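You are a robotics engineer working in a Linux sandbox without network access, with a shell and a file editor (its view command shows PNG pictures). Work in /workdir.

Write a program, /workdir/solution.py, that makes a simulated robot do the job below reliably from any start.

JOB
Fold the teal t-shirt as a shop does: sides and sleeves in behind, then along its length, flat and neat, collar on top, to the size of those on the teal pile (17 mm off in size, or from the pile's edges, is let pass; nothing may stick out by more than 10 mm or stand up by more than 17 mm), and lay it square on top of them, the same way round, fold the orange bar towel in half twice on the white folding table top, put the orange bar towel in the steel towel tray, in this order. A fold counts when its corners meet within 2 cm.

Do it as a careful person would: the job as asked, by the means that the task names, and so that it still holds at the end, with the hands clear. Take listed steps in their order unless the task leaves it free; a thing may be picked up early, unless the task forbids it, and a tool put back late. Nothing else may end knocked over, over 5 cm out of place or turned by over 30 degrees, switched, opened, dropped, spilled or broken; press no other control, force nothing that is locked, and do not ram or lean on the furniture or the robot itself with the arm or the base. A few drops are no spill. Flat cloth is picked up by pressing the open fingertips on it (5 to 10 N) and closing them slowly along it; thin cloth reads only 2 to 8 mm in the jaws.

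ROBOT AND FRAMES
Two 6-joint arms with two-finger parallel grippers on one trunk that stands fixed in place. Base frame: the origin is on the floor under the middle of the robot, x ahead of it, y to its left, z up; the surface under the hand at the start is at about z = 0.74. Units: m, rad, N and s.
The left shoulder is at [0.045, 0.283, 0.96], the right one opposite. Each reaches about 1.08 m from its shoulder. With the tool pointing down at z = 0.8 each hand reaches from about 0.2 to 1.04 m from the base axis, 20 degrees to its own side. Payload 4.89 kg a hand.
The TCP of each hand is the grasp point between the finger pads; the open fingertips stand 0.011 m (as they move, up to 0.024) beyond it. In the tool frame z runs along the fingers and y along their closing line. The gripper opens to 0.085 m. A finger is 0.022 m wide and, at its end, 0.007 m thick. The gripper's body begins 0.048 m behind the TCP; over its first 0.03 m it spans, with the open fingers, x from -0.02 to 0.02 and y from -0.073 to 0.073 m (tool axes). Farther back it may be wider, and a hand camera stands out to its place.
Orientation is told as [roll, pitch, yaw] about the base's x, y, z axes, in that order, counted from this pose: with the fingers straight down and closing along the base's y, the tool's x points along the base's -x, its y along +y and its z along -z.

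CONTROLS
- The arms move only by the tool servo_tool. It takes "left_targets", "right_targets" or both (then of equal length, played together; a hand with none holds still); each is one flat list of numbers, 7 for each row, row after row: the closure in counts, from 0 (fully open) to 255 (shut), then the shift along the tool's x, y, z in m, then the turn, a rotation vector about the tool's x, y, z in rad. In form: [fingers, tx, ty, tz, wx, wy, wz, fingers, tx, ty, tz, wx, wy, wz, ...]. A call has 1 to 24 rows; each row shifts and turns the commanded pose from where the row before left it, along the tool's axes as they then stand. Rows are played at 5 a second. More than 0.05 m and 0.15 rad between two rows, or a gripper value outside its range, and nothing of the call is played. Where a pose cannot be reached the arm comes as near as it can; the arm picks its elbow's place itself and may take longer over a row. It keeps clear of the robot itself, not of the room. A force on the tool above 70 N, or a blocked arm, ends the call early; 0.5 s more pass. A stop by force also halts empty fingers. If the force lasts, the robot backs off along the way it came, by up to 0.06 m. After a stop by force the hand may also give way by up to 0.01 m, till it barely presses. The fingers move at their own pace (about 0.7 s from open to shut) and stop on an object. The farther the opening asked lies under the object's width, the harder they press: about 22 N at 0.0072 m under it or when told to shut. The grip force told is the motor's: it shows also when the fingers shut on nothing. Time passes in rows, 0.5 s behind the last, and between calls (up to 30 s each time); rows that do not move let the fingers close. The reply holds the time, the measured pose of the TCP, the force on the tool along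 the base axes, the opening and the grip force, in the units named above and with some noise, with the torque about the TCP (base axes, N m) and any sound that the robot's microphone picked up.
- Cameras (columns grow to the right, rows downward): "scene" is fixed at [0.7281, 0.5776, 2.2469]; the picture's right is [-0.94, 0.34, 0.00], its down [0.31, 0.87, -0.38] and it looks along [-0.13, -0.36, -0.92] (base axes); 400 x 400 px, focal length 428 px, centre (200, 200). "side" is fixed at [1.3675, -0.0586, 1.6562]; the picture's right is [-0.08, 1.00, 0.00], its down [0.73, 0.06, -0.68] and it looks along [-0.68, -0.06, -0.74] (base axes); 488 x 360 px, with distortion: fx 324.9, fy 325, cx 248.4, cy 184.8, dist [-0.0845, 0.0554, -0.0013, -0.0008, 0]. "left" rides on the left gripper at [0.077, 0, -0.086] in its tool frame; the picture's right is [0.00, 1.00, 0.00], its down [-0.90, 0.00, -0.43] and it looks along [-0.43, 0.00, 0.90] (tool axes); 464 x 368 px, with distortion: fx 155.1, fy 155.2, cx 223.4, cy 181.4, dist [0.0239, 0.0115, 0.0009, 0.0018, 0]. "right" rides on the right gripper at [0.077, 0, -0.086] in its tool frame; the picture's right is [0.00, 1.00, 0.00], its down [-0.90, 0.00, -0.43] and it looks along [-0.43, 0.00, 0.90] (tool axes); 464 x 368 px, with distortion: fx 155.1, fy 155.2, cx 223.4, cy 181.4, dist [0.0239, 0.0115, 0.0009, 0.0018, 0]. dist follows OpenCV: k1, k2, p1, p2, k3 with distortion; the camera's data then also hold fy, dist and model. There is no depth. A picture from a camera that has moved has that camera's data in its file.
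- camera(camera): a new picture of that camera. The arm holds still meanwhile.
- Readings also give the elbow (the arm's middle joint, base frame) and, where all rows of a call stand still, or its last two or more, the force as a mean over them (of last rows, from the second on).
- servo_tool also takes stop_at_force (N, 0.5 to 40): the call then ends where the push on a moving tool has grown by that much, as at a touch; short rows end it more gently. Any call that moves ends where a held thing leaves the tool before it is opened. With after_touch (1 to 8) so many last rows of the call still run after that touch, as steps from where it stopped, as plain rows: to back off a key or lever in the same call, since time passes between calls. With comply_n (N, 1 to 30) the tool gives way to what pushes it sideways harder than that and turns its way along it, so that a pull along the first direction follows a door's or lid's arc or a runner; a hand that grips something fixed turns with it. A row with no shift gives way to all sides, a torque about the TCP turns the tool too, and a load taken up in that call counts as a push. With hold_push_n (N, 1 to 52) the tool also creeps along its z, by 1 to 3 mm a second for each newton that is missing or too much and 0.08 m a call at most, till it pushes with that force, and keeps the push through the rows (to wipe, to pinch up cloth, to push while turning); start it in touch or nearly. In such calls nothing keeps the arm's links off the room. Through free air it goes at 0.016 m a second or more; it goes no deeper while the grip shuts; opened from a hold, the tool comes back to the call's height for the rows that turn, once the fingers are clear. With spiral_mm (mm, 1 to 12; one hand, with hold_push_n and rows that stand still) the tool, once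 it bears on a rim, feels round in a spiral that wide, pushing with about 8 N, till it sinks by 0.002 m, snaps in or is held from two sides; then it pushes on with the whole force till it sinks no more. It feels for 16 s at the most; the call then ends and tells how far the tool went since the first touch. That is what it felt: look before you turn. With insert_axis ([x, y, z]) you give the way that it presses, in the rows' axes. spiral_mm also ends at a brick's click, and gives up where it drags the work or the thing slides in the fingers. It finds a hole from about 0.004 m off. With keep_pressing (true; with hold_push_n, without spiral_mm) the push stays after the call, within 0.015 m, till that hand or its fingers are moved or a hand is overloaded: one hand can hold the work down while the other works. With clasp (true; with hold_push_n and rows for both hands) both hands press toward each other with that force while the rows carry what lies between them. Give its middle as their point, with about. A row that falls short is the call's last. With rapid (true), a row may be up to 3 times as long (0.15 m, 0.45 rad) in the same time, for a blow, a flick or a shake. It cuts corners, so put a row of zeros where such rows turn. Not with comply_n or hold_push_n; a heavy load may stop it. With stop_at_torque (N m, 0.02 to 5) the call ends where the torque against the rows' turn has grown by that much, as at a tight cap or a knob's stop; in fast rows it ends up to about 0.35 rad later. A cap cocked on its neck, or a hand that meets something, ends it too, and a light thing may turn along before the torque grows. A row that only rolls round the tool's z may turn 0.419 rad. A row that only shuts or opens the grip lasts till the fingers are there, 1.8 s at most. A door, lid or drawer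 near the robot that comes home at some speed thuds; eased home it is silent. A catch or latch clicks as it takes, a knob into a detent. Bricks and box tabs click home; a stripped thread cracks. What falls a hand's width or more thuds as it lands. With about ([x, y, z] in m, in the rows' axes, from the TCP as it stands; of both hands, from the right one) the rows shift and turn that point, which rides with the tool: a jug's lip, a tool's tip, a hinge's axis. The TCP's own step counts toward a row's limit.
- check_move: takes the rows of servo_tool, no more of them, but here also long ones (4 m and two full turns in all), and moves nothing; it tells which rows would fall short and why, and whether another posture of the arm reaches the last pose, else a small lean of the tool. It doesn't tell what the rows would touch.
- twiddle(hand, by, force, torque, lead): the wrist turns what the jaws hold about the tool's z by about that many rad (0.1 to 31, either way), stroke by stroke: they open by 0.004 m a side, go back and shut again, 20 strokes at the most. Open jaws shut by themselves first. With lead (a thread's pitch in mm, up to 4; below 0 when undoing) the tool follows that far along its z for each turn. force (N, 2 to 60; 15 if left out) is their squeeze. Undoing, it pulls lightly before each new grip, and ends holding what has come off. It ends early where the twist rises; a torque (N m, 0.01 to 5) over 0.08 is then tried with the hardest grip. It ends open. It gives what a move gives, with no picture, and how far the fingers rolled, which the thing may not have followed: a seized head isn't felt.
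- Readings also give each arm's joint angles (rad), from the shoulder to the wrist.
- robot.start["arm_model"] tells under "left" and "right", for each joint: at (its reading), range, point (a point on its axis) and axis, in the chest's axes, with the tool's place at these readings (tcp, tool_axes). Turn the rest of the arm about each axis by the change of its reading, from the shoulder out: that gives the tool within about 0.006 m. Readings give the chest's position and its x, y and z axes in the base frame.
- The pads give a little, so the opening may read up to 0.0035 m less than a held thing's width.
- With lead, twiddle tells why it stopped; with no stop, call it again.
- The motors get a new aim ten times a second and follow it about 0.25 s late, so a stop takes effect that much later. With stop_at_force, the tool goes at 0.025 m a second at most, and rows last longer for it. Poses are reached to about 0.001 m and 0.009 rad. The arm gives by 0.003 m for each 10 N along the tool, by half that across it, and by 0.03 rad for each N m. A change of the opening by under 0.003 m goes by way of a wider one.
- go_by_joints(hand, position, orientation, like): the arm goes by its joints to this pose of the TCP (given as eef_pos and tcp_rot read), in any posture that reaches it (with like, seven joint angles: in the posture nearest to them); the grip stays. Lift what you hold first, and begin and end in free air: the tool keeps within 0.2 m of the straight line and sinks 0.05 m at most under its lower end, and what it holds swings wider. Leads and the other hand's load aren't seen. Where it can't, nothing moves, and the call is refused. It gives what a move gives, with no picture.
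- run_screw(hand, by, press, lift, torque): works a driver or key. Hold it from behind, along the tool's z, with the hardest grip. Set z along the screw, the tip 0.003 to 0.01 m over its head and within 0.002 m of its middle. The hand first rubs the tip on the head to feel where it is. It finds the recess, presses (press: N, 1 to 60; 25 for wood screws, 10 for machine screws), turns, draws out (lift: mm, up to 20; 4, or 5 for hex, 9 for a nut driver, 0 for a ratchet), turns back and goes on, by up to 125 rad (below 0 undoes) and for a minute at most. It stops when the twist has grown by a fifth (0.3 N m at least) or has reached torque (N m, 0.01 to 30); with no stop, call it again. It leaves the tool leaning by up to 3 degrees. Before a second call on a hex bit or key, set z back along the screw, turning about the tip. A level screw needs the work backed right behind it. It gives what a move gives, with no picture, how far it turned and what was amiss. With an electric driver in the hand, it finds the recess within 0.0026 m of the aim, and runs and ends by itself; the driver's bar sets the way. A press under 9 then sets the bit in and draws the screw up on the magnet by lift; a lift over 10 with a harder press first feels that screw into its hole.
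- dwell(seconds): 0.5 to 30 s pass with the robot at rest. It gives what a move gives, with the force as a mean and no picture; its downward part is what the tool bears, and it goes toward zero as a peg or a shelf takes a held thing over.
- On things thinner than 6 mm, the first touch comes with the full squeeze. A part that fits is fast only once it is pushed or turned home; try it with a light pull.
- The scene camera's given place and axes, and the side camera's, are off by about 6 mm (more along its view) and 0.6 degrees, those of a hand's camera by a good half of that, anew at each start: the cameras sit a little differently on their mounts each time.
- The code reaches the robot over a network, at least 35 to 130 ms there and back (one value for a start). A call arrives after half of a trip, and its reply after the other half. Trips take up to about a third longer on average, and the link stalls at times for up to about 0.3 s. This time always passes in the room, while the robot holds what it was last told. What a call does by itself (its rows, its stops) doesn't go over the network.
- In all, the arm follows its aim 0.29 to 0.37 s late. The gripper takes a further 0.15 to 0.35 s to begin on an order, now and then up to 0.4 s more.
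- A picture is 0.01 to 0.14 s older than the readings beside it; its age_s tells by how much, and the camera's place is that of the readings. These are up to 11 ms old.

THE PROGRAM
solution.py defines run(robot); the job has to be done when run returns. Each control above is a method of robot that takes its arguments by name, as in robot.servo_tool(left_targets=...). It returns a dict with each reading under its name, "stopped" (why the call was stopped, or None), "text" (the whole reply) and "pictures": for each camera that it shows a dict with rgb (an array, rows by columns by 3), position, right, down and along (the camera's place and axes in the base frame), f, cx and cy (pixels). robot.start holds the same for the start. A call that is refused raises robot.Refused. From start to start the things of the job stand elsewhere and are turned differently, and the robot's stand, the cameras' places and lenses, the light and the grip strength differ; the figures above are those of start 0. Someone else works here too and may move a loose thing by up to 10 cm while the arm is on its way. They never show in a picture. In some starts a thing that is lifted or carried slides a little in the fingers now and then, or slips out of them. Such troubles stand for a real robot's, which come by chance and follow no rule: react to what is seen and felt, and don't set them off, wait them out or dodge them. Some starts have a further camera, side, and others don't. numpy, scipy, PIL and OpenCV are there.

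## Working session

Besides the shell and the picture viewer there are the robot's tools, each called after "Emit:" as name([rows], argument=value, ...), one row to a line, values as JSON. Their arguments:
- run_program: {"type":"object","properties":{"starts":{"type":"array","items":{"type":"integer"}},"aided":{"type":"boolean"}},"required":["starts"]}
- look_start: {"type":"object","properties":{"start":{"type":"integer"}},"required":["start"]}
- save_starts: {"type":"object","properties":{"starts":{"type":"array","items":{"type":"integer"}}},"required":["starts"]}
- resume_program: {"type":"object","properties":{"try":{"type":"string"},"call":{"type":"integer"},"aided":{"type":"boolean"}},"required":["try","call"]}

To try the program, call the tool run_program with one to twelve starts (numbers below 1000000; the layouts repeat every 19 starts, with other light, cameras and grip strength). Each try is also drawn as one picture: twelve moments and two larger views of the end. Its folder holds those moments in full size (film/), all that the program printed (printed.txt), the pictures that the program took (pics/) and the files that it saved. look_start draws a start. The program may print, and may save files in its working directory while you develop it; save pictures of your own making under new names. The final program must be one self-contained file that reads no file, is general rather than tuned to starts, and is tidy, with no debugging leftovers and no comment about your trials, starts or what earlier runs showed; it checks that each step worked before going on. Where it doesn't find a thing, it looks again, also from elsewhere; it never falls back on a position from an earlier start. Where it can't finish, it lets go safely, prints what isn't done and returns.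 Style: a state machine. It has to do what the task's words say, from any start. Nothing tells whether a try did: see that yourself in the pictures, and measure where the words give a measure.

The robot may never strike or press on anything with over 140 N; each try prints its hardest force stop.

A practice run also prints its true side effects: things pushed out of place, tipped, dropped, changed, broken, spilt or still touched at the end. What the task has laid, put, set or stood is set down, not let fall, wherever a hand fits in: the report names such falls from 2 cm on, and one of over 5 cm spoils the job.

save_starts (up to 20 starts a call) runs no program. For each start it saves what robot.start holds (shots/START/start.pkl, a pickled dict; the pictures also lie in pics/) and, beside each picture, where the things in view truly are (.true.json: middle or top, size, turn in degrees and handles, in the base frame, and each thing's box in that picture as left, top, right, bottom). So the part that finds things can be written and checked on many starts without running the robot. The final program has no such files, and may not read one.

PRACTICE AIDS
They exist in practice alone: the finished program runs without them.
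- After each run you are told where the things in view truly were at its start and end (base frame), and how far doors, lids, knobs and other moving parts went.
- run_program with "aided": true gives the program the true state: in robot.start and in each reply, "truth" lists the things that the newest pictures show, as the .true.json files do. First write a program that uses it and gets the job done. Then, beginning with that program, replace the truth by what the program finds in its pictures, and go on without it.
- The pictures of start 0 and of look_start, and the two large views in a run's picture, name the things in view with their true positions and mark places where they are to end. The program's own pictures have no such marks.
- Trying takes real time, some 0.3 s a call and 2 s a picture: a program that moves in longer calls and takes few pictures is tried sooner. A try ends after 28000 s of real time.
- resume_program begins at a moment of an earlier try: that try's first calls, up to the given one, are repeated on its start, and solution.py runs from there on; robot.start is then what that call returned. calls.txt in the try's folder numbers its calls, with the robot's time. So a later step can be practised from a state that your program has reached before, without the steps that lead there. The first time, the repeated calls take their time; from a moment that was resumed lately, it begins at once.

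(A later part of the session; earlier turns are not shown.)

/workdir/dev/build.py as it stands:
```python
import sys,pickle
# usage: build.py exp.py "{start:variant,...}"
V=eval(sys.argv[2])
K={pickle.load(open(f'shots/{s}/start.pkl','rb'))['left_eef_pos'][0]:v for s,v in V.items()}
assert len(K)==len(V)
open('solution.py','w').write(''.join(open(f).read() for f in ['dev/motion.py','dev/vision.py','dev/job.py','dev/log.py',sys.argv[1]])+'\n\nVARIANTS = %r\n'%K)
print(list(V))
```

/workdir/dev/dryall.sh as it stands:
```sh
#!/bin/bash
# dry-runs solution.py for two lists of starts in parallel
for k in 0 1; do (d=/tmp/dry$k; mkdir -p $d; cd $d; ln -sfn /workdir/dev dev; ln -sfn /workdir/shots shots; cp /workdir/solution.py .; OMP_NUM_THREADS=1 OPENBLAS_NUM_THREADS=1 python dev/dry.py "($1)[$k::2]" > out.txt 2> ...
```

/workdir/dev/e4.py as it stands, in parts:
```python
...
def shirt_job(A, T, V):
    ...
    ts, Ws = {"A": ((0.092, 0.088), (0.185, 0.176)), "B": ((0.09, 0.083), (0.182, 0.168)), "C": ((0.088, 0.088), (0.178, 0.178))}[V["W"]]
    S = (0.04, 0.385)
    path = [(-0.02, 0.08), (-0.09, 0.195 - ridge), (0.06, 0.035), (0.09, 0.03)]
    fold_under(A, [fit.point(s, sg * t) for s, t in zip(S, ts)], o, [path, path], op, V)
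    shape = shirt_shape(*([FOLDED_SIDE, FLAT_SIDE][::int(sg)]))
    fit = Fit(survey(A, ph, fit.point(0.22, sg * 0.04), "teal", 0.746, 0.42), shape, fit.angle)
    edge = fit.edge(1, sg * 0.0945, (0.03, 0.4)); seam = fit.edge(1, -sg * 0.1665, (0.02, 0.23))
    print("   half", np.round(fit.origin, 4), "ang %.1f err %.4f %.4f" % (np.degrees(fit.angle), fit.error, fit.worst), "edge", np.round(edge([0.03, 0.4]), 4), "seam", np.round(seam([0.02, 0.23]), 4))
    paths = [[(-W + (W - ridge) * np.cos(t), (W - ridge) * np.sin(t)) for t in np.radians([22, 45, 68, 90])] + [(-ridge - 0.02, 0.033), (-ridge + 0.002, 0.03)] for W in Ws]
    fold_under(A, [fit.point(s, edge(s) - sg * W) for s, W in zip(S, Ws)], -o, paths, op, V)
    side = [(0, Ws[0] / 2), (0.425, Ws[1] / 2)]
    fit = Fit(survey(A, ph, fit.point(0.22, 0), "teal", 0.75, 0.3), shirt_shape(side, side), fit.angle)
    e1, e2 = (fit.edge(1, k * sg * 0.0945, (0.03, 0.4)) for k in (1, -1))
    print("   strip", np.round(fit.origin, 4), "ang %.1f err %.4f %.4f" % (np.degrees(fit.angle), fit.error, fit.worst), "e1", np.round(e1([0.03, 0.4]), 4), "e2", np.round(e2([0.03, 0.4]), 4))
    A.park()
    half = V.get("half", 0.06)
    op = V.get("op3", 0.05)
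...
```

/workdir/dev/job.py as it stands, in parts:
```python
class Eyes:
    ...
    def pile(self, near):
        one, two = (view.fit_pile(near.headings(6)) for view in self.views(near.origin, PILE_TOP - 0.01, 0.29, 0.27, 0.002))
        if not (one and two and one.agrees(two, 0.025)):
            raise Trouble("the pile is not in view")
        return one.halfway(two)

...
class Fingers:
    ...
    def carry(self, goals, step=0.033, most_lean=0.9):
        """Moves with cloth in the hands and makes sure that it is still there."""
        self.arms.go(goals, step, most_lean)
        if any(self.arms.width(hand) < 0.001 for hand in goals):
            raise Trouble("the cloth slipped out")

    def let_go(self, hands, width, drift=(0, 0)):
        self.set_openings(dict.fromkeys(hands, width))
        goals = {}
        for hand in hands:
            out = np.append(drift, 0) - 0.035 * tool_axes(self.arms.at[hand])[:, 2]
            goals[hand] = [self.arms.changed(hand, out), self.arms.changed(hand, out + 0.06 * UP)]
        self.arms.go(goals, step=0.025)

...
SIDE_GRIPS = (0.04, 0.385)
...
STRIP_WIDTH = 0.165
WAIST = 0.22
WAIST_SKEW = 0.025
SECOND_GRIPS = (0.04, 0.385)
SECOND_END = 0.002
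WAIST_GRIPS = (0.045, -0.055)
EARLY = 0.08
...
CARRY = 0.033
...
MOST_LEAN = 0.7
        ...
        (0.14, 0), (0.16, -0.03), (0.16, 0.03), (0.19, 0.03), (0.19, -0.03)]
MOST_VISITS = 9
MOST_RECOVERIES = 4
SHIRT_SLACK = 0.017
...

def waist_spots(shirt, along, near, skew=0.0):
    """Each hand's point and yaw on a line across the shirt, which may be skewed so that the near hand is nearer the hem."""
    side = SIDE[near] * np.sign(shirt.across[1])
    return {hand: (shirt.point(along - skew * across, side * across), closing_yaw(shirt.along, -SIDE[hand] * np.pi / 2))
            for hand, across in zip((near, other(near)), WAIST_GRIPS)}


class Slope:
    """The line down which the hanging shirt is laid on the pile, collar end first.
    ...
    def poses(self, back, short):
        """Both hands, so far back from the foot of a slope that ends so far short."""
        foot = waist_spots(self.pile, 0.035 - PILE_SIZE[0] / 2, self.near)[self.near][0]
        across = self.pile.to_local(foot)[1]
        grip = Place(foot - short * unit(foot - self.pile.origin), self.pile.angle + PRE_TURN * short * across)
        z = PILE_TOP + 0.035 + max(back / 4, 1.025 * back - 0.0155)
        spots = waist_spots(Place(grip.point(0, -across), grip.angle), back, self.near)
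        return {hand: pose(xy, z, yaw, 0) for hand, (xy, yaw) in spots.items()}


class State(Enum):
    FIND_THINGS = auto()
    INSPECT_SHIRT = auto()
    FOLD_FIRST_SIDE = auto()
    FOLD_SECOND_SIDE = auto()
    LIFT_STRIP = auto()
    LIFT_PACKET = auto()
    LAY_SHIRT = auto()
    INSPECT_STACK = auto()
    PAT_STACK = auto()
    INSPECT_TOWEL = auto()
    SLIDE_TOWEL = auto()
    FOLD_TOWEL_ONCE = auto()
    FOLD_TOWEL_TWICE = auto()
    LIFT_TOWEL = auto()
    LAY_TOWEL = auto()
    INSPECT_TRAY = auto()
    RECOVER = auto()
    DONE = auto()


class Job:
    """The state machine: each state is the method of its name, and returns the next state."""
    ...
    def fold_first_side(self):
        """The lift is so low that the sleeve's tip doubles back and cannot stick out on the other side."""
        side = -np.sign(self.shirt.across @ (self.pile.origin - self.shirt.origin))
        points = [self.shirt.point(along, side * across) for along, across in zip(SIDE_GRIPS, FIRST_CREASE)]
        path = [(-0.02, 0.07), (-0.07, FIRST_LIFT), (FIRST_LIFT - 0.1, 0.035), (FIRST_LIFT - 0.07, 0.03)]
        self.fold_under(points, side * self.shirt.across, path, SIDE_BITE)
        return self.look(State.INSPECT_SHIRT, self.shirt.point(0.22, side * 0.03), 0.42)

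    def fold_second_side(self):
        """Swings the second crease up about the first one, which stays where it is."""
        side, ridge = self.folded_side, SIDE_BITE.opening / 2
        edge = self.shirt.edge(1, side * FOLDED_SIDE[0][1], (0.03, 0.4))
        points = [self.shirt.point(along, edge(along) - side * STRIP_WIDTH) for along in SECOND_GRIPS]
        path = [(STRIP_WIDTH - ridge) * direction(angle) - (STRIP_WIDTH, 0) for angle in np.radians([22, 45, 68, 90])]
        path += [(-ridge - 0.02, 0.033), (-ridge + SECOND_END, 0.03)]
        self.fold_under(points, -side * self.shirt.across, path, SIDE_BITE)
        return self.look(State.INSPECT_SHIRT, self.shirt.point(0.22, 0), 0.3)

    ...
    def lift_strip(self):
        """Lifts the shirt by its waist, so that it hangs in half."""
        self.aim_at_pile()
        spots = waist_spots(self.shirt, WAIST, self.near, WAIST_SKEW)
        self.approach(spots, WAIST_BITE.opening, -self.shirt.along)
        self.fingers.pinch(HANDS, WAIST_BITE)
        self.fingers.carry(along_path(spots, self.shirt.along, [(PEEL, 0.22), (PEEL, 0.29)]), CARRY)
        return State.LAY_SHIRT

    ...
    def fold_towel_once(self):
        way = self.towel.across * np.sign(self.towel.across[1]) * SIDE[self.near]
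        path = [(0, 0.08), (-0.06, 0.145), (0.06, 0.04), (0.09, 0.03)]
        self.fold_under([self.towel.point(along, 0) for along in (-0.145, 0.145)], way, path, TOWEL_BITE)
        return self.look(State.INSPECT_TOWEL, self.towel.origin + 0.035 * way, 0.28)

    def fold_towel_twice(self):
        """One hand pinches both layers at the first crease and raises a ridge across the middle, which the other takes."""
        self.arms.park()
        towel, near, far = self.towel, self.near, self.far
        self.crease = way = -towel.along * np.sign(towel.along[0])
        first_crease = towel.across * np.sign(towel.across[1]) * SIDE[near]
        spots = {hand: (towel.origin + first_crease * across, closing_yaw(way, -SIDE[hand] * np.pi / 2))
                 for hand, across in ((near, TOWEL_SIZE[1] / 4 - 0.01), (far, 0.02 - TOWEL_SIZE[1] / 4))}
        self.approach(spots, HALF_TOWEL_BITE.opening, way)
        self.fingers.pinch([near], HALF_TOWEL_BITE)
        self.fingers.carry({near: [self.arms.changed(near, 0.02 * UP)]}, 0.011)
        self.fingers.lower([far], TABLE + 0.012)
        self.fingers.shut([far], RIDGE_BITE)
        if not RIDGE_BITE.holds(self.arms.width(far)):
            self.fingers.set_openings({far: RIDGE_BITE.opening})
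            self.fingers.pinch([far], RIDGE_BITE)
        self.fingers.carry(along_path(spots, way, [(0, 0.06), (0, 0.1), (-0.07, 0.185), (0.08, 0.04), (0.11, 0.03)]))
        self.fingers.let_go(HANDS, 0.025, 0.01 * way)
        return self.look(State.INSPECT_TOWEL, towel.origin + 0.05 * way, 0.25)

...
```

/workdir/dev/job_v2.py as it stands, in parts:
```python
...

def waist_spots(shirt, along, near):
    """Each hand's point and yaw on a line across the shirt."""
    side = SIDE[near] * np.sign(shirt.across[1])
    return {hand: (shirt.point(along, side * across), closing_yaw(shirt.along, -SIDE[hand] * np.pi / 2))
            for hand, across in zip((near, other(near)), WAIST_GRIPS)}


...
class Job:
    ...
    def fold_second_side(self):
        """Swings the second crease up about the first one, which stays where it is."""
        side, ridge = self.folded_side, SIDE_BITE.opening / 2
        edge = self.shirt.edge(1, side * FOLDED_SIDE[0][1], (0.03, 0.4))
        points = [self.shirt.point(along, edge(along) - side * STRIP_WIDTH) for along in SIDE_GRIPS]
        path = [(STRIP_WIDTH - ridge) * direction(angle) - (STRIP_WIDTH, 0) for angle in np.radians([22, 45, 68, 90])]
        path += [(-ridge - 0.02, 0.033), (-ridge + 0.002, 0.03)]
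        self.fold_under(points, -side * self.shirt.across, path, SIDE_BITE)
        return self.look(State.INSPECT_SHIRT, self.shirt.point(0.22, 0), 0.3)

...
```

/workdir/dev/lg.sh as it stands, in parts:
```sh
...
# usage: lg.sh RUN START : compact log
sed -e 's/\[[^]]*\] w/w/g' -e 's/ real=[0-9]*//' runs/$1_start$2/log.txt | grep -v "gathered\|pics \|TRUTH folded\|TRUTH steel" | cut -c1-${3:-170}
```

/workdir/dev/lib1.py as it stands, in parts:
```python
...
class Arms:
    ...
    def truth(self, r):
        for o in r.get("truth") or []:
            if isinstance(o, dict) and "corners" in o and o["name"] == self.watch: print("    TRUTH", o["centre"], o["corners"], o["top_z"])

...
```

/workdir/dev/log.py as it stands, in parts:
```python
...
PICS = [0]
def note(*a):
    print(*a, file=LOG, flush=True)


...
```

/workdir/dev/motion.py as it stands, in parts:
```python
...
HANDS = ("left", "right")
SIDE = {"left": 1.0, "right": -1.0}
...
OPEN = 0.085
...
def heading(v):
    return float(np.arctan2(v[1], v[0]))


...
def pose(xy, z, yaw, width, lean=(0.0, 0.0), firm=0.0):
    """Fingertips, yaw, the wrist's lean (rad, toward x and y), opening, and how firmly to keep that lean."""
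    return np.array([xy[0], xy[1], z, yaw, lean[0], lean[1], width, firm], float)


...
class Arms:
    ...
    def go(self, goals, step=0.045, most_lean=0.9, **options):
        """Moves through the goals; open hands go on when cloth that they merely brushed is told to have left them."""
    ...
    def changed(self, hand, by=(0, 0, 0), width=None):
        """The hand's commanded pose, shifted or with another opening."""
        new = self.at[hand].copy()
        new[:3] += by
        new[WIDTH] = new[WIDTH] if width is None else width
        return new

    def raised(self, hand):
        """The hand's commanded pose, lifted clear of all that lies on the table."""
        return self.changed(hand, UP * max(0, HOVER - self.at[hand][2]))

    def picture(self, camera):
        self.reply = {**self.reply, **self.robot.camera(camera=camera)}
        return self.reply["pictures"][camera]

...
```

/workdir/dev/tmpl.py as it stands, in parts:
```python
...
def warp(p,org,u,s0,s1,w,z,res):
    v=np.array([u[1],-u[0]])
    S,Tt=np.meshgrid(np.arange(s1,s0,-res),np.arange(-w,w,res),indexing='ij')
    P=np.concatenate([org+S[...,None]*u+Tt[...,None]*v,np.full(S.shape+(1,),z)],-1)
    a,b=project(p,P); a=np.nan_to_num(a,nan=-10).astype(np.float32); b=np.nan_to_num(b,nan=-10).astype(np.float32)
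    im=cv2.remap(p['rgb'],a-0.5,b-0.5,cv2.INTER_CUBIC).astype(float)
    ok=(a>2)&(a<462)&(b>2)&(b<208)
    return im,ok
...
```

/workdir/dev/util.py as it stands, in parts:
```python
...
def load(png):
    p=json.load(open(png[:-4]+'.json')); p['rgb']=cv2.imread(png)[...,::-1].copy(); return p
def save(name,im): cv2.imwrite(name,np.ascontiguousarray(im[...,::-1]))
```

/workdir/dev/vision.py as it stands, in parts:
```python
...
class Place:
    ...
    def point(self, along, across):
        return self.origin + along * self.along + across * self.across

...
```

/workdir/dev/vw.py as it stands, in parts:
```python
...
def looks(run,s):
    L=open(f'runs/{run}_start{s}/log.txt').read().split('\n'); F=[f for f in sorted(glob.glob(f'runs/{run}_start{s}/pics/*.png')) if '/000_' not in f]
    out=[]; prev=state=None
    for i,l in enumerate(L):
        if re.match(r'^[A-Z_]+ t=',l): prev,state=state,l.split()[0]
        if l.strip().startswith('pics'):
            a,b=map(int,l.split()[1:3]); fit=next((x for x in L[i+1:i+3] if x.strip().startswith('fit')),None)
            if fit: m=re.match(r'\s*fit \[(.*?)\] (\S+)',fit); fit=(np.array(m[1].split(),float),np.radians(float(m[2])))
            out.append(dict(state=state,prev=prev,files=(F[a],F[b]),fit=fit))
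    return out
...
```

```bash
cd /workdir; python - <<'E'
s=open('dev/job.py').read()
def rep(a,b):
    global s
    assert s.count(a)==1,(a,s.count(a))
    s=s.replace(a,b)
rep("WAIST = 0.22\nWAIST_SKEW = 0.025\nSECOND_GRIPS = (0.04, 0.385)\nSECOND_END = 0.002\n","WAIST = 0.22\n")
rep('''def waist_spots(shirt, along, near, skew=0.0):
    """Each hand's point and yaw on a line across the shirt, which may be skewed so that the near hand is nearer the hem."""
''','''def waist_spots(shirt, along, near):
    """Each hand's point and yaw on a line across the shirt."""
''')
rep("along - skew * across, side","along, side")
rep(", self.near, WAIST_SKEW)",", self.near)")
rep("for along in SECOND_GRIPS]","for along in SIDE_GRIPS]")
rep("(-ridge + SECOND_END, 0.03)]","(-ridge + 0.002, 0.03)]")
rep("[self.towel.point(along, 0) for along in (-0.145, 0.145)]","[self.towel.point(along, 0) - FOLD_ROLL[0] * way for along in (-0.145, 0.145)]")
rep("spots = {hand: (towel.origin + first_crease * across,","spots = {hand: (towel.origin + first_crease * across - FOLD_ROLL[1] * way,")
rep("MOST_VISITS = 9\n","FOLD_ROLL = (0.002, 0.007)\nMOST_VISITS = 9\n")
open('dev/job.py','w').write(s)
E
cat > dev/x5.py <<'E'


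def snap(self, tag):
    self.arms.picture(self.near); note("   laypics", tag, PICS[0] - 1)


def x_lay(self):
    slope, near, far, A, F = Slope(self.pile, self.near), self.near, self.far, self.arms, self.fingers
    early, short, extra = slope.early, slope.short, V.get("extra", 0)

    def at(back, up=0):
        return {h: p + pose((0, 0), up, 0, 0) for h, p in slope.poses(back, short).items()}

    def both(*stops):
        F.carry({h: [s[h] for s in stops] for h in HANDS}, 0.025, MOST_LEAN + 0.05)
    F.carry({h: [at(0.225)[h]] for h in HANDS}, CARRY); snap(self, "top")
    last = max(early, 0.02)
    both(at(last + 0.055)); snap(self, "landed")
    if extra:
        both(at(last, extra)); snap(self, "taut")
    both(at(last), at(early)); snap(self, "both")
    self.shirt_laid, self.patted = True, False
    if early:
        F.let_go([far], 0.025)
        A.go({far: [A.changed(far, (-0.1, 0.15 * SIDE[far], 0.03))]}); snap(self, "freed")
        F.carry({near: [slope.poses(*a)[near] for a in ((min(early, 0.02), short), (0, short), (0, 0))]}, 0.015); snap(self, "end")
    F.let_go([near] if early else HANDS, 0.025, -0.01 * self.pile.along)
    return State.INSPECT_STACK


def profile(self, centre, d, tag):
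    A, h = self.arms, self.near
    yaw = heading(d)
    up = pose(centre - 0.2 * d, 0.9, yaw, OPEN); down = pose(centre - 0.13 * d, 0.835, yaw, OPEN, -0.85 * d)
    try:
        A.go({h: [A.raised(h), up, down]}); A.picture(h); note("   profile", tag, PICS[0] - 1); A.go({h: [up]})
    except Trouble:
        note("   no profile", tag)


def prepare():
    Job.lay_shirt = x_lay
    real = Job.pat_stack

    def pat_stack(self):
        out = real(self)
        d = self.pile.across * np.sign(self.pile.across[1]) * SIDE[self.near]
        centre = self.pile.point(0.04, 0)
        profile(self, centre, d, "farside"); profile(self, centre, -d, "nearside")
        return out
    Job.pat_stack = pat_stack
E
python dev/build.py dev/x5.py "{**{s:{} for s in (0,15,18)},**{s:{'extra':0.028} for s in (3,8,14)},**{s:{'extra':0.042} for s in (9,2,6)},**{s:{'extra':0.028,'MOST_LEAN':0.95} for s in (13,16,17)}}"; sed -n 5,16p dev/dry.py | cut -c1-220
```

```text
[0, 15, 18, 3, 8, 14, 9, 2, 6, 13, 16, 17]
P=G['Place']; ss=G['shirt_shape']; bs=G['box_shape']; F,D=G['FLAT_SIDE'],G['FOLDED_SIDE']
class Mock(mock.Mock):
    def __init__(s,n):
        super().__init__(n); T=s.T
        C=np.array(T['teal t-shirt']['corners'])[:,:2]; hem=C[2:].mean(0)
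        s.shirt=P(hem,M.heading(C[:2].mean(0)-hem)); s.shape=ss(F,F); s.z=0.742
        o=T['folded teal t-shirt']; s.pile=P(o['centre'][:2],np.radians(o['yaw']+90))
        o=T['towel tray']; s.tray=P(o['top'][:2],np.radians(o['yaw']))
        s.towel=P(T['orange bar towel']['centre'][:2],0.1); s.tsize=G['TOWEL_SIZE'].copy()
        s.sg=-np.sign(s.shirt.across@(s.pile.origin-hem))
    def hook(s,name,job):
        if name=='FOLD_FIRST_SIDE': s.shirt=P(s.shirt.point(0,0.03*s.sg),s.shirt.angle); s.shape=ss(*[D,F][::int(s.sg)])
```

```bash
cd /workdir; ls runs/009_start190 | head; sed -i "s/super().__init__(n); T=s.T/super().__init__(n); import tmpl; T={**tmpl.truth(n%19),**s.T}/" dev/dry.py; time bash dev/dryall.sh "[0,3,9,13,16,17]" | cut -c1-200; grep -h "slope\|profile" /tmp/dry0/log.txt /tmp/dry1/log.txt
```

```text
calls.txt
film.png
log.txt
printed.txt
solution.py
truth.json
Done.
START 0 calls 114 sim 326 cpu 9
Done.
START 9 calls 115 sim 327 cpu 9
Done.
START 16 calls 115 sim 330 cpu 9
Done.
START 3 calls 117 sim 337 cpu 9
Done.
START 13 calls 115 sim 330 cpu 9
Done.
START 17 calls 113 sim 332 cpu 9
   slope early 0.08 short 0.00
   profile farside 27
   profile nearside 28
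   slope early 0.08 short 0.01
   profile farside 80
   profile nearside 81
   slope early 0.08 short 0.03
   profile farside 133
   profile nearside 134
   slope early 0.08 short 0.01
   profile farside 28
   profile nearside 29
   slope early 0.08 short 0.03
   profile farside 81
   profile nearside 82
   slope early 0.00 short 0.00
   profile farside 132
   profile nearside 133
real	0m28.532s
user	0m52.438s
sys	0m3.304s
```

Emit:
run_program(starts=[0,15,18,3,8,14,9,2,6,13,16,17], aided=true)

```text
start 0: the program ran to its end; ended at 389 s after 171 calls; force stops 0; side effects: none; picture: runs/017_start0/film.png
truly, at the start (base frame, m): teal t-shirt middle [0.689, 0.05, 0.742]; orange bar towel middle [0.774, -0.39, 0.741]; white folding table top top [0.62, 0.05, 0.74], turned 90.0 degrees; towel tray top [0.432, 0.435, 0.744], turned -90.0 degrees; folded teal t-shirt middle [0.74, 0.412, 0.771], turned 119.0 degrees; folded teal t-shirt middle [0.738, 0.423, 0.75], turned 116.0 degrees; steel towel tray middle [0.432, 0.435, 0.75], turned -90.0 degrees
truly, at the end (base frame, m): teal t-shirt middle [0.744, 0.419, 0.792]; orange bar towel middle [0.43, 0.434, 0.748]; white folding table top top [0.62, 0.05, 0.74], turned 90.0 degrees; towel tray top [0.432, 0.435, 0.744], turned -90.0 degrees; steel towel tray middle [0.432, 0.435, 0.75], turned -90.0 degrees; folded teal t-shirt middle [0.74, 0.412, 0.771], turned 119.0 degrees; folded teal t-shirt middle [0.738, 0.423, 0.75], turned 116.0 degrees
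Not done: the towel's corners do not meet

start 15: the program ran to its end; ended at 686 s after 286 calls; force stops 0; side effects: none; picture: runs/017_start15/film.png
truly, at the start (base frame, m): teal t-shirt middle [0.689, -0.001, 0.742]; orange bar towel middle [0.736, -0.471, 0.741]; white folding table top top [0.62, 0.0, 0.74], turned 90.0 degrees; towel tray top [0.555, 0.437, 0.744], turned -81.0 degrees; steel towel tray middle [0.555, 0.437, 0.75], turned -81.0 degrees; folded teal t-shirt middle [0.817, 0.343, 0.771], turned 89.0 degrees
truly, at the end (base frame, m): teal t-shirt middle [0.834, 0.347, 0.792]; orange bar towel middle [0.577, 0.412, 0.753]; white folding table top top [0.62, 0.0, 0.74], turned 90.0 degrees; towel tray top [0.555, 0.437, 0.744], turned -81.0 degrees; steel towel tray middle [0.555, 0.437, 0.75], turned -81.0 degrees
LIFT_TOWEL: the fingers get no good hold of the cloth
LIFT_TOWEL: the fingers get no good hold of the cloth
LIFT_TOWEL: the fingers get no good hold of the cloth
Not done: the towel's corners do not meet; the towel lies over the tray's rim

start 18: the program ran to its end; ended at 384 s after 168 calls; force stops 0; side effects: none; picture: runs/017_start18/film.png
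truly, at the start (base frame, m): teal t-shirt middle [0.639, 0.049, 0.742]; orange bar towel middle [0.681, -0.423, 0.741]; white folding table top top [0.57, 0.05, 0.74], turned 90.0 degrees; towel tray top [0.425, 0.44, 0.744], turned 177.0 degrees; folded teal t-shirt middle [0.729, 0.379, 0.771], turned 109.0 degrees; folded teal t-shirt middle [0.726, 0.385, 0.75], turned 107.0 degrees; steel towel tray middle [0.425, 0.44, 0.75], turned 177.0 degrees
truly, at the end (base frame, m): teal t-shirt middle [0.735, 0.387, 0.793]; orange bar towel middle [0.426, 0.436, 0.748]; white folding table top top [0.57, 0.05, 0.74], turned 90.0 degrees; towel tray top [0.425, 0.44, 0.744], turned 177.0 degrees; steel towel tray middle [0.425, 0.44, 0.75], turned 177.0 degrees; folded teal t-shirt middle [0.729, 0.379, 0.771], turned 109.0 degrees; folded teal t-shirt middle [0.726, 0.385, 0.75], turned 107.0 degrees
Done.

start 3: the program ran to its end; ended at 778 s after 321 calls; force stops 0; side effects: none; picture: runs/017_start3/film.png
truly, at the start (base frame, m): teal t-shirt middle [0.689, -0.001, 0.742]; orange bar towel middle [0.755, -0.452, 0.741]; white folding table top top [0.62, 0.0, 0.74], turned 90.0 degrees; towel tray top [0.516, 0.42, 0.744], turned 166.0 degrees; steel towel tray middle [0.516, 0.42, 0.75], turned 166.0 degrees
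truly, at the end (base frame, m): teal t-shirt middle [0.826, 0.385, 0.793]; orange bar towel middle [0.671, -0.038, 0.748]; white folding table top top [0.62, 0.0, 0.74], turned 90.0 degrees; towel tray top [0.516, 0.42, 0.744], turned 166.0 degrees; steel towel tray middle [0.516, 0.42, 0.75], turned 166.0 degrees
LIFT_TOWEL: the fingers get no good hold of the cloth
LIFT_TOWEL: the fingers get no good hold of the cloth
LIFT_TOWEL: the fingers get no good hold of the cloth
LIFT_TOWEL: the fingers get no good hold of the cloth
LIFT_TOWEL: the fingers get no good hold of the cloth
Not done: the towel is not in the tray

start 8: the program ran to its end; ended at 734 s after 345 calls; force stops 0; side effects: none; picture: runs/017_start8/film.png
truly, at the start (base frame, m): teal t-shirt middle [0.639, 0.0, 0.742]; orange bar towel middle [0.68, -0.456, 0.741]; white folding table top top [0.57, 0.0, 0.74], turned 90.0 degrees; towel tray top [0.426, 0.453, 0.744], turned -144.0 degrees; folded teal t-shirt middle [0.738, 0.384, 0.771], turned 106.0 degrees; folded teal t-shirt middle [0.736, 0.386, 0.75], turned 103.0 degrees
truly, at the end (base frame, m): teal t-shirt middle [0.746, 0.388, 0.792]; orange bar towel middle [0.582, -0.033, 0.747]; white folding table top top [0.57, 0.0, 0.74], turned 90.0 degrees; towel tray top [0.426, 0.453, 0.744], turned -144.0 degrees; steel towel tray middle [0.426, 0.453, 0.75], turned -144.0 degrees; folded teal t-shirt middle [0.738, 0.384, 0.771], turned 106.0 degrees; folded teal t-shirt middle [0.736, 0.386, 0.75], turned 103.0 degrees
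FOLD_TOWEL_TWICE: the fingers get no good hold of the cloth
LIFT_TOWEL: the fingers get no good hold of the cloth
LIFT_TOWEL: the fingers get no good hold of the cloth
LIFT_TOWEL: the fingers get no good hold of the cloth
LIFT_TOWEL: the fingers get no good hold of the cloth
Not done: the shirt lies 19 mm off the pile's size or edges; the towel's corners do not meet; the towel is not in the tray

start 14: the program ran to its end; ended at 741 s after 320 calls; force stops 0; side effects: none; picture: runs/017_start14/film.png
truly, at the start (base frame, m): teal t-shirt middle [0.739, -0.001, 0.742]; orange bar towel middle [0.775, -0.437, 0.741]; white folding table top top [0.67, 0.0, 0.74], turned 90.0 degrees; towel tray top [0.553, 0.425, 0.744], turned 3.0 degrees; folded teal t-shirt middle [0.873, 0.297, 0.771], turned 91.0 degrees; steel towel tray middle [0.553, 0.425, 0.75], turned 3.0 degrees; folded teal t-shirt middle [0.874, 0.306, 0.75], turned 88.0 degrees
truly, at the end (base frame, m): teal t-shirt middle [0.889, 0.302, 0.792]; orange bar towel middle [0.625, -0.032, 0.748]; white folding table top top [0.67, 0.0, 0.74], turned 90.0 degrees; towel tray top [0.553, 0.425, 0.744], turned 3.0 degrees; steel towel tray middle [0.553, 0.425, 0.75], turned 3.0 degrees
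LIFT_TOWEL: the fingers get no good hold of the cloth
LIFT_TOWEL: the fingers get no good hold of the cloth
LIFT_TOWEL: the fingers get no good hold of the cloth
LIFT_TOWEL: a move fell short
LIFT_TOWEL: the fingers get no good hold of the cloth
Not done: the towel's corners do not meet; the towel is not in the tray

start 9: the program ran to its end; ended at 427 s after 177 calls; force stops 0; side effects: none; picture: runs/017_start9/film.png
truly, at the start (base frame, m): teal t-shirt middle [0.689, 0.1, 0.742]; orange bar towel middle [0.746, -0.328, 0.741]; white folding table top top [0.62, 0.1, 0.74], turned 90.0 degrees; towel tray top [0.491, 0.531, 0.744], turned -64.0 degrees; folded teal t-shirt middle [0.779, 0.421, 0.771], turned 92.0 degrees; folded teal t-shirt middle [0.779, 0.429, 0.75], turned 90.0 degrees
truly, at the end (base frame, m): teal t-shirt middle [0.793, 0.417, 0.792]; orange bar towel middle [0.489, 0.533, 0.749]; white folding table top top [0.62, 0.1, 0.74], turned 90.0 degrees; towel tray top [0.491, 0.531, 0.744], turned -64.0 degrees; steel towel tray middle [0.491, 0.531, 0.75], turned -64.0 degrees; folded teal t-shirt middle [0.779, 0.421, 0.771], turned 92.0 degrees; folded teal t-shirt middle [0.779, 0.429, 0.75], turned 90.0 degrees
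Done.

start 2: the program ran to its end; ended at 420 s after 173 calls; force stops 0; side effects: none; picture: runs/017_start2/film.png
truly, at the start (base frame, m): teal t-shirt middle [0.739, -0.05, 0.742]; orange bar towel middle [0.785, -0.514, 0.741]; white folding table top top [0.67, -0.05, 0.74], turned 90.0 degrees; towel tray top [0.543, 0.374, 0.744], turned 8.0 degrees; folded teal t-shirt middle [0.834, 0.295, 0.771], turned 94.0 degrees; folded teal t-shirt middle [0.832, 0.301, 0.75], turned 92.0 degrees; steel towel tray middle [0.543, 0.374, 0.75], turned 8.0 degrees
truly, at the end (base frame, m): teal t-shirt middle [0.849, 0.299, 0.793]; orange bar towel middle [0.542, 0.372, 0.748]; white folding table top top [0.67, -0.05, 0.74], turned 90.0 degrees; towel tray top [0.543, 0.374, 0.744], turned 8.0 degrees; steel towel tray middle [0.543, 0.374, 0.75], turned 8.0 degrees
Done.

start 6: the program ran to its end; ended at 429 s after 176 calls; force stops 0; side effects: none; picture: runs/017_start6/film.png
truly, at the start (base frame, m): teal t-shirt middle [0.689, 0.05, 0.742]; orange bar towel middle [0.761, -0.377, 0.741]; white folding table top top [0.62, 0.05, 0.74], turned 90.0 degrees; towel tray top [0.437, 0.504, 0.744], turned 108.0 degrees; folded teal t-shirt middle [0.774, 0.404, 0.771], turned 82.0 degrees; folded teal t-shirt middle [0.777, 0.418, 0.75], turned 80.0 degrees; steel towel tray middle [0.437, 0.504, 0.75], turned 108.0 degrees
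truly, at the end (base frame, m): teal t-shirt middle [0.788, 0.404, 0.793]; orange bar towel middle [0.434, 0.5, 0.748]; white folding table top top [0.62, 0.05, 0.74], turned 90.0 degrees; towel tray top [0.437, 0.504, 0.744], turned 108.0 degrees; steel towel tray middle [0.437, 0.504, 0.75], turned 108.0 degrees; folded teal t-shirt middle [0.774, 0.404, 0.771], turned 82.0 degrees
Done.

start 13: the program ran to its end; ended at 407 s after 174 calls; force stops 0; side effects: none; picture: runs/017_start13/film.png
truly, at the start (base frame, m): teal t-shirt middle [0.689, 0.1, 0.742]; orange bar towel middle [0.77, -0.373, 0.741]; white folding table top top [0.62, 0.1, 0.74], turned 90.0 degrees; towel tray top [0.503, 0.538, 0.744], turned 88.0 degrees; folded teal t-shirt middle [0.76, 0.492, 0.771], turned 90.0 degrees; folded teal t-shirt middle [0.761, 0.502, 0.75], turned 87.0 degrees; steel towel tray middle [0.503, 0.538, 0.75], turned 88.0 degrees
truly, at the end (base frame, m): teal t-shirt middle [0.766, 0.488, 0.793]; orange bar towel middle [0.5, 0.541, 0.748]; white folding table top top [0.62, 0.1, 0.74], turned 90.0 degrees; towel tray top [0.503, 0.538, 0.744], turned 88.0 degrees; steel towel tray middle [0.503, 0.538, 0.75], turned 88.0 degrees; folded teal t-shirt middle [0.76, 0.492, 0.771], turned 90.0 degrees; folded teal t-shirt middle [0.761, 0.502, 0.75], turned 87.0 degrees
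Done.

start 16: the program ran to its end; ended at 415 s after 172 calls; force stops 0; side effects: none; picture: runs/017_start16/film.png
truly, at the start (base frame, m): teal t-shirt middle [0.689, 0.099, 0.742]; orange bar towel middle [0.759, -0.352, 0.741]; white folding table top top [0.62, 0.1, 0.74], turned 90.0 degrees; towel tray top [0.45, 0.551, 0.744], turned 95.0 degrees; folded teal t-shirt middle [0.78, 0.473, 0.771], turned 92.0 degrees; folded teal t-shirt middle [0.78, 0.481, 0.75], turned 90.0 degrees
truly, at the end (base frame, m): teal t-shirt middle [0.786, 0.475, 0.793]; orange bar towel middle [0.453, 0.55, 0.748]; white folding table top top [0.62, 0.1, 0.74], turned 90.0 degrees; towel tray top [0.45, 0.551, 0.744], turned 95.0 degrees; steel towel tray middle [0.45, 0.551, 0.75], turned 95.0 degrees; folded teal t-shirt middle [0.78, 0.473, 0.771], turned 92.0 degrees; folded teal t-shirt middle [0.78, 0.481, 0.75], turned 90.0 degrees
Done.

start 17: the program ran to its end; ended at 385 s after 162 calls; force stops 0; side effects: none; picture: runs/017_start17/film.png
truly, at the start (base frame, m): teal t-shirt middle [0.689, 0.0, 0.742]; orange bar towel middle [0.748, -0.466, 0.741]; white folding table top top [0.62, 0.0, 0.74], turned 90.0 degrees; towel tray top [0.506, 0.403, 0.744], turned -175.0 degrees; folded teal t-shirt middle [0.813, 0.322, 0.771], turned 91.0 degrees; folded teal t-shirt middle [0.814, 0.33, 0.75], turned 88.0 degrees; steel towel tray middle [0.506, 0.403, 0.75], turned -175.0 degrees
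truly, at the end (base frame, m): teal t-shirt middle [0.833, 0.323, 0.792]; orange bar towel middle [0.507, 0.402, 0.748]; white folding table top top [0.62, 0.0, 0.74], turned 90.0 degrees; towel tray top [0.506, 0.403, 0.744], turned -175.0 degrees; steel towel tray middle [0.506, 0.403, 0.75], turned -175.0 degrees
Done.
```

```bash
cd /workdir; for s in 0 15 18 3 8 14 9 2 6 13 16 17; do echo "== $s: $(sed -n '/^FOLD_TOWEL_ONCE/,$p' runs/017_start$s/log.txt | grep "shut\|rebite\|^[A-Z_]* t=\|fit " | sed -e 's/\[[^]]*\] w/w/g' -e 's/ real=[0-9]*//' -e 's/t=[0-9.]*//' -e 's/Fz[-0-9.]*//g' -e 's/shut/S/' -e 's/rebite/r/' -e 's/fit \[[^]]*\]//' -e 's/extent//' -e 's/FOLD_TOWEL_//;s/INSPECT_TOWEL//;s/_TOWEL//' | tr -d '\n|' | tr -s ' ' | cut -c1-620)"; done; python dev/vw.py 017 "[0,15,18,3,8,14,9,2,6,13,16,17]" FOLD_TOWEL_TWICE:0:0:0.001,INSPECT_TRAY:-1:0:0.0013 6
```

```text
== 0: ONCE S l w2.7 f21 r w2.6 f4 r r w2.5 f22 -6.0 err 0.0016 0.0091 [-0.179 -0.067] [0.177 0.067]TWICE S l w3.9 f22 S r w4.3 f22 -8.6 err 0.0053 0.0211 [-0.089 -0.069] [0.106 0.069]LIFT S l w5.9 f11 r l w5.9 f12 r l w4.9 f22 LAY INSPECT_TRAY 
== 15: ONCE S l w2.8 f11 r w2.6 f13 r l w2.4 f28 r w2.6 f30 -8.0 err 0.0011 0.0043 [-0.174 -0.066] [0.171 0.066]TWICE S l w4.4 f6 r l w3.1 f37 S r w4.6 f17 -7.6 err 0.0049 0.0260 [-0.09 -0.067] [0.112 0.069]LIFT S l w5.4 f5 r l w2.3 f13 r l w2.1 f37 S l w3.4 f6 r l w1.7 f26 S l w1.9 f37 RECOVER FIND_THINGS -9.1 err 0.0050 0.0274 [-0.091 -0.067] [0.112 0.068]LIFT S l w2.7 f7 r l w2.0 f37 S l w2.3 f37 S l w2.6 f7 r l w2.0 f31 RECOVER FIND_THINGS -9.4 err 0.0053 0.0279 [-0.092 -0.067] [0.114 0.069]LIFT S l w2.5 f13 r l w2.0 f32 S l w3.3 f11 r l w1.9 f34 S l w2.7 f8 r l w2.1 f37 RECOVER FIND_THINGS -14.9 err 0.0061 0.0292 [
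== 18: ONCE S l w2.4 f33 r w2.4 f33 0.0 err 0.0017 0.0086 [-0.179 -0.066] [0.176 0.067]TWICE S l w6.0 f4 r l w4.0 f33 S r w5.2 f33 -1.4 err 0.0050 0.0176 [-0.089 -0.07 ] [0.103 0.067]LIFT S l w6.1 f12 r l w4.5 f33 LAY INSPECT_TRAY 
== 3: ONCE S l w2.4 f27 r w2.8 f4 r r w2.3 f28 -7.5 err 0.0022 0.0055 [-0.17 -0.065] [0.168 0.068]TWICE S l w3.2 f28 S r w6.2 f14 r r w5.9 f28 -5.4 err 0.0019 0.0070 [-0.087 -0.069] [0.091 0.067]LIFT S l w2.6 f6 r l w2.6 f22 S l w2.0 f28 S l w3.1 f3 r l w2.1 f28 RECOVER FIND_THINGS -1.8 err 0.0034 0.0100 [-0.094 -0.07 ] [0.093 0.068]LIFT S l w2.5 f28 S l w6.3 f4 r l w2.7 f9 r l w2.5 f28 S l w2.9 f7 r l w2.5 f21 RECOVER FIND_THINGS 3.0 err 0.0039 0.0102 [-0.095 -0.073] [0.093 0.067]LIFT S l w2.4 f28 S l w5.2 f4 r l w2.5 f28 S l w3.3 f8 r l w2.3 f28 RECOVER FIND_THINGS 7.7 err 0.0049 0.0146 [-0.094 -0.08 ] [0.099 0.068]L
== 8: ONCE S l w2.8 f7 r w2.9 f5 r l w2.5 f21 r w2.5 f20 5.2 err 0.0015 0.0038 [-0.17 -0.065] [0.168 0.066]TWICE S l w8.3 f19 r l w4.1 f20 S r w11.4 f20 r r w11.4 f20 r r w11.0 f21 S r w12.5 f19 r r w12.5 f20 r r w12.5 f20 S r w12.7 f20 r r w12.7 f18 r r w12.0 f21 S r w13.6 f21 r r w13.6 f20 r r w13.6 f20 RECOVER FIND_THINGS 5.0 err 0.0067 0.0542 [-0.118 -0.072] [0.174 0.066]TWICE S l w2.7 f4 r l w2.5 f21 S r w0.2 f16 S r w5.3 f13 r r w4.0 f18 3.1 err 0.0081 0.0604 [-0.173 -0.068] [0.051 0.073]TWICE S l w4.0 f20 S r w3.0 f21 8.1 err 0.0059 0.0261 [-0.065 -0.068] [0.085 0.071]LIFT S l w0.0 f17 S l w0.0 f16 S l w0.0 f16 
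== 14: ONCE S l w3.2 f4 r w2.9 f4 r l w2.4 f16 r w2.2 f24 -12.2 err 0.0014 0.0056 [-0.173 -0.066] [0.171 0.069]TWICE S l w8.4 f22 r l w8.4 f24 r l w8.0 f24 S l w4.9 f6 r l w3.7 f23 S r w2.6 f24 S r w6.0 f4 r r w3.3 f11 r r w3.1 f24 -23.9 err 0.0086 0.0297 [-0.087 -0.08 ] [0.098 0.095]LIFT S l w2.3 f8 r l w2.0 f24 S l w4.3 f6 r l w2.5 f12 r l w2.5 f21 S l w2.5 f24 RECOVER FIND_THINGS -27.8 err 0.0095 0.0397 [-0.089 -0.075] [0.097 0.105]LIFT S l w2.4 f6 r l w2.4 f24 S l w3.3 f5 r l w2.3 f17 S l w2.1 f24 RECOVER FIND_THINGS -26.1 err 0.0099 0.0407 [-0.09 -0.074] [0.096 0.106]LIFT S l w7.3 f6 r l w2.5 f3 r l w2.0 f23 S l w2
== 9: ONCE S l w2.8 f8 r w2.5 f21 r l w2.5 f18 -4.5 err 0.0018 0.0041 [-0.171 -0.065] [0.169 0.066]TWICE S l w3.4 f24 S r w8.8 f23 r r w8.8 f23 r r w9.2 f21 S r w8.0 f20 r r w8.0 f22 r r w4.1 f24 -15.8 err 0.0033 0.0139 [-0.093 -0.07 ] [0.099 0.068]LIFT S l w4.3 f10 r l w3.5 f18 LAY INSPECT_TRAY 
== 2: ONCE S l w2.8 f6 r w2.7 f6 r l w2.5 f41 r w2.1 f41 -9.9 err 0.0012 0.0074 [-0.178 -0.066] [0.175 0.066]TWICE S l w3.0 f41 S r w4.3 f41 -14.5 err 0.0029 0.0080 [-0.088 -0.07 ] [0.093 0.072]LIFT S l w4.8 f40 LAY INSPECT_TRAY 
== 6: ONCE S l w5.1 f3 r w2.4 f28 r l w2.6 f14 r l w2.5 f27 -2.5 err 0.0018 0.0087 [-0.179 -0.067] [0.175 0.068]TWICE S l w3.6 f27 S r w3.7 f28 -3.0 err 0.0032 0.0088 [-0.089 -0.07 ] [0.094 0.069]LIFT S l w7.3 f6 r l w4.4 f28 LAY INSPECT_TRAY 
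== 13: ONCE S l w3.0 f10 r w2.3 f17 r l w2.4 f16 -2.8 err 0.0010 0.0041 [-0.175 -0.066] [0.172 0.065]TWICE S l w4.1 f20 S r w5.1 f21 -4.1 err 0.0035 0.0137 [-0.09 -0.069] [0.098 0.067]LIFT S l w5.6 f16 LAY INSPECT_TRAY 
== 16: ONCE S l w2.3 f43 r w2.2 f38 4.6 err 0.0017 0.0039 [-0.172 -0.065] [0.169 0.066]TWICE S l w4.4 f6 r l w3.1 f45 S r w4.1 f45 5.9 err 0.0012 0.0042 [-0.088 -0.067] [0.089 0.067]LIFT S l w6.9 f6 r l w3.8 f45 LAY INSPECT_TRAY 
== 17: ONCE S l w2.4 f38 r w2.6 f39 8.5 err 0.0013 0.0035 [-0.174 -0.065] [0.171 0.066]TWICE S l w3.4 f39 S r w3.4 f38 10.9 err 0.0013 0.0041 [-0.087 -0.067] [0.089 0.067]LIFT S l w6.9 f13 r l w4.4 f39 LAY INSPECT_TRAY 
```

View /workdir/dev/o.png

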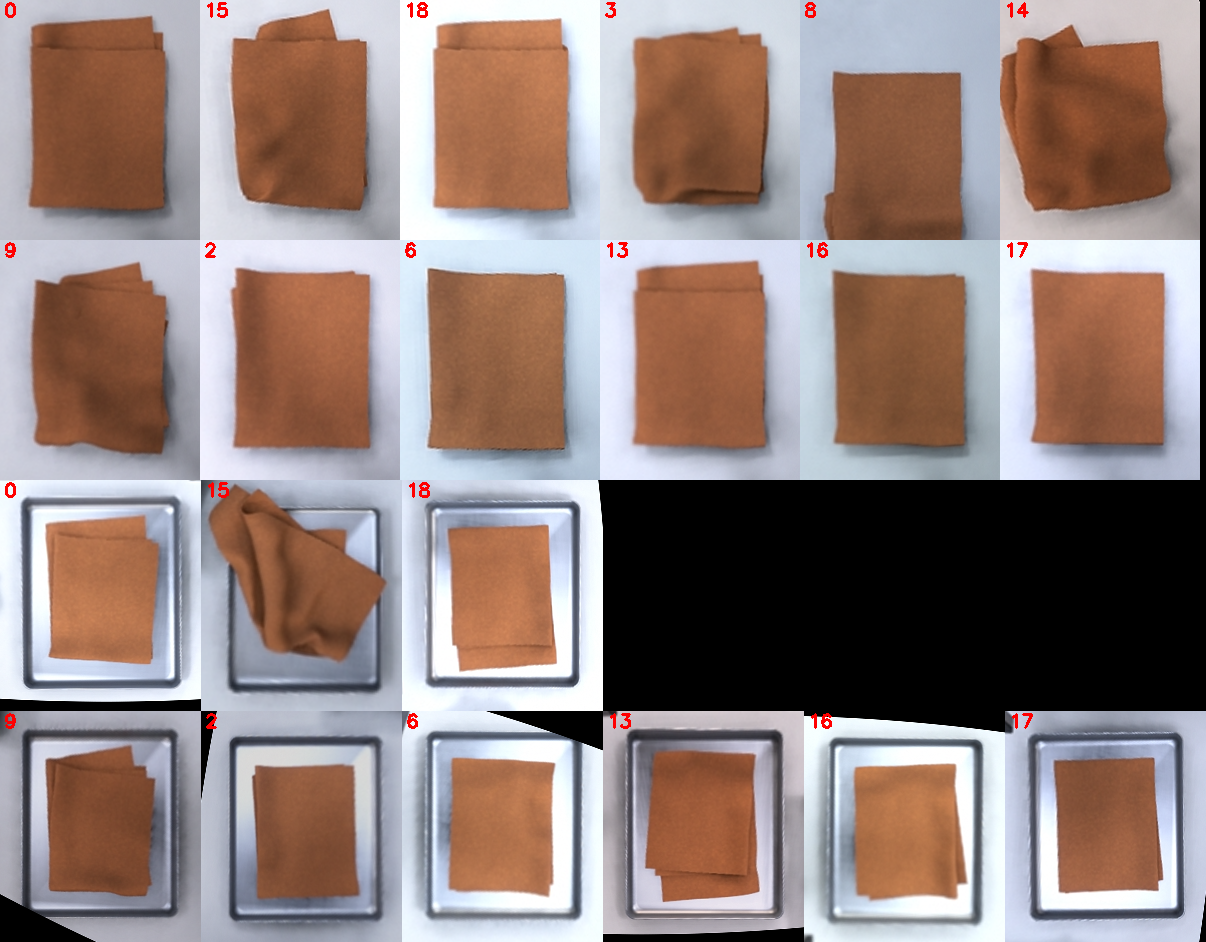

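```bash
cd /workdir; S="[0,15,18,3,8,14,9,2,6,13,16,17]"; python dev/sk.py 017 "$S" | cut -c1-190; python dev/vw.py 017 "$S" INSPECT_STACK:-1:0:0.001 6; cp dev/o.png dev/o0.png; cat > dev/lp.py <<'E'
"""lp.py RUN starts: the lay seen by the near hand, drawn from above in the pile's frame"""
import sys; sys.path.insert(0,'dev')
from vw import *
run=sys.argv[1]; rows=[]; res=0.0012
for s in eval(sys.argv[2]):
    L=open(f'runs/{run}_start{s}/log.txt').read(); F=[f for f in sorted(glob.glob(f'runs/{run}_start{s}/pics/*.png')) if '/000_' not in f]
    P=dict(re.findall(r'laypics (\w+) (\d+)',L)); p=truth(s%19)['folded teal t-shirt']; c=np.array(p['centre'][:2]); a=np.radians(p['yaw']+90); u=np.array([np.cos(a),np.sin(a)]); row=[]
    for k in sys.argv[3].split(','):
        im,ok=warp(load(F[int(P.get(k,P['top']))]),c,u,0.0,0.17,0.13,0.797,res); im=np.ascontiguousarray((im*1.25*(k in P)).clip(0,255).astype(np.uint8))
        q=lambda s,t:(int((t+0.13)/res),int((0.17-s)/res)); cv2.rectangle(im,q(0.1145,-0.0945),q(-0.1,0.0945),(255,0,0),1); cv2.line(im,q(0.17,0),q(0.1,0),(255,0,0),1)
        cv2.putText(im,f'{s} {k}',(4,14),0,0.5,(255,0,0),1); row.append(im)
    rows.append(np.hstack(row))
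save('dev/o.png',np.vstack(rows))
E
python dev/lp.py 017 "[0,15,18,3,14,9,2,17]" top,landed,taut,both,freed,end
```

```text
017    0 L 0 print x  9.5 y -2.9 cw  4.4 | collar  -92  110 w 203 c   9| fold  -88   83 w 171 c  -2| len -118  121  238 0.08 0.00 0.814 {}
017   15 L15 print x  5.9 y -9.7 cw  1.9 | collar  -86  102 w 188 c   8| fold  -82   83 w 165 c   1| len -124  115  239 0.05 0.00 0.811 {}
017   18 L18 print x  3.7 y -3.7 cw -0.8 | collar  -87  104 w 192 c   9| fold  -78   84 w 162 c   3| len -117  115  232 0.03 0.00 0.812 {}
017    3 L 3 print x  5.6 y -5.8 cw  2.8 | collar  -88  102 w 190 c   7| fold  -84   87 w 171 c   1| len -116  121  236 0.08 0.01 0.812 {'extra': 0.028}
017    8 L 8 print x 10.6 y -3.0 cw  5.0 | collar  -98  111 w 208 c   7| fold  -90   84 w 175 c  -3| len -119  122  242 0.04 0.00 0.813 {'extra': 0.028}
017   14 L14 print x  4.1 y-13.7 cw  1.6 | collar  -87  111 w 198 c  12| fold  -85   85 w 170 c  -0| len -131  114  244 0.07 0.00 0.809 {'extra': 0.028}
017    9 L 9 print x -0.3 y-10.5 cw -0.9 | collar  -94   94 w 187 c  -0| fold  -89   80 w 169 c  -4| len -119  115  234 0.08 0.01 0.812 {'extra': 0.042}
017    2 L 2 print x  6.9 y -6.6 cw  1.0 | collar  -86   94 w 180 c   4| fold  -78   84 w 162 c   3| len -119  114  233 0.03 0.00 0.812 {'extra': 0.042}
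017    6 L 6 print x  1.4 y -7.1 cw -2.8 | collar  -87   98 w 185 c   5| fold  -81   85 w 166 c   2| len -121  118  238 0.06 0.00 0.811 {'extra': 0.042}
017   13 L13 print x  6.0 y -8.8 cw  1.0 | collar  -93   90 w 184 c  -1| fold  -86   81 w 168 c  -2| len -111  115  226 0.08 0.03 0.812 {'extra': 0.028, 'MOST_LEAN': 0.95}
017   16 L16 print x  4.2 y -7.6 cw -2.6 | collar  -89  103 w 193 c   7| fold  -83   81 w 164 c  -1| len -113  116  229 0.08 0.03 0.81 {'extra': 0.028, 'MOST_LEAN': 0.95}
017   17 L17 print x  0.6 y-12.8 cw -0.5 | collar  -87  103 w 190 c   8| fold  -82   85 w 167 c   1| len -122  113  235 0.00 0.00 0.811 {'extra': 0.028, 'MOST_LEAN': 0.95}
```

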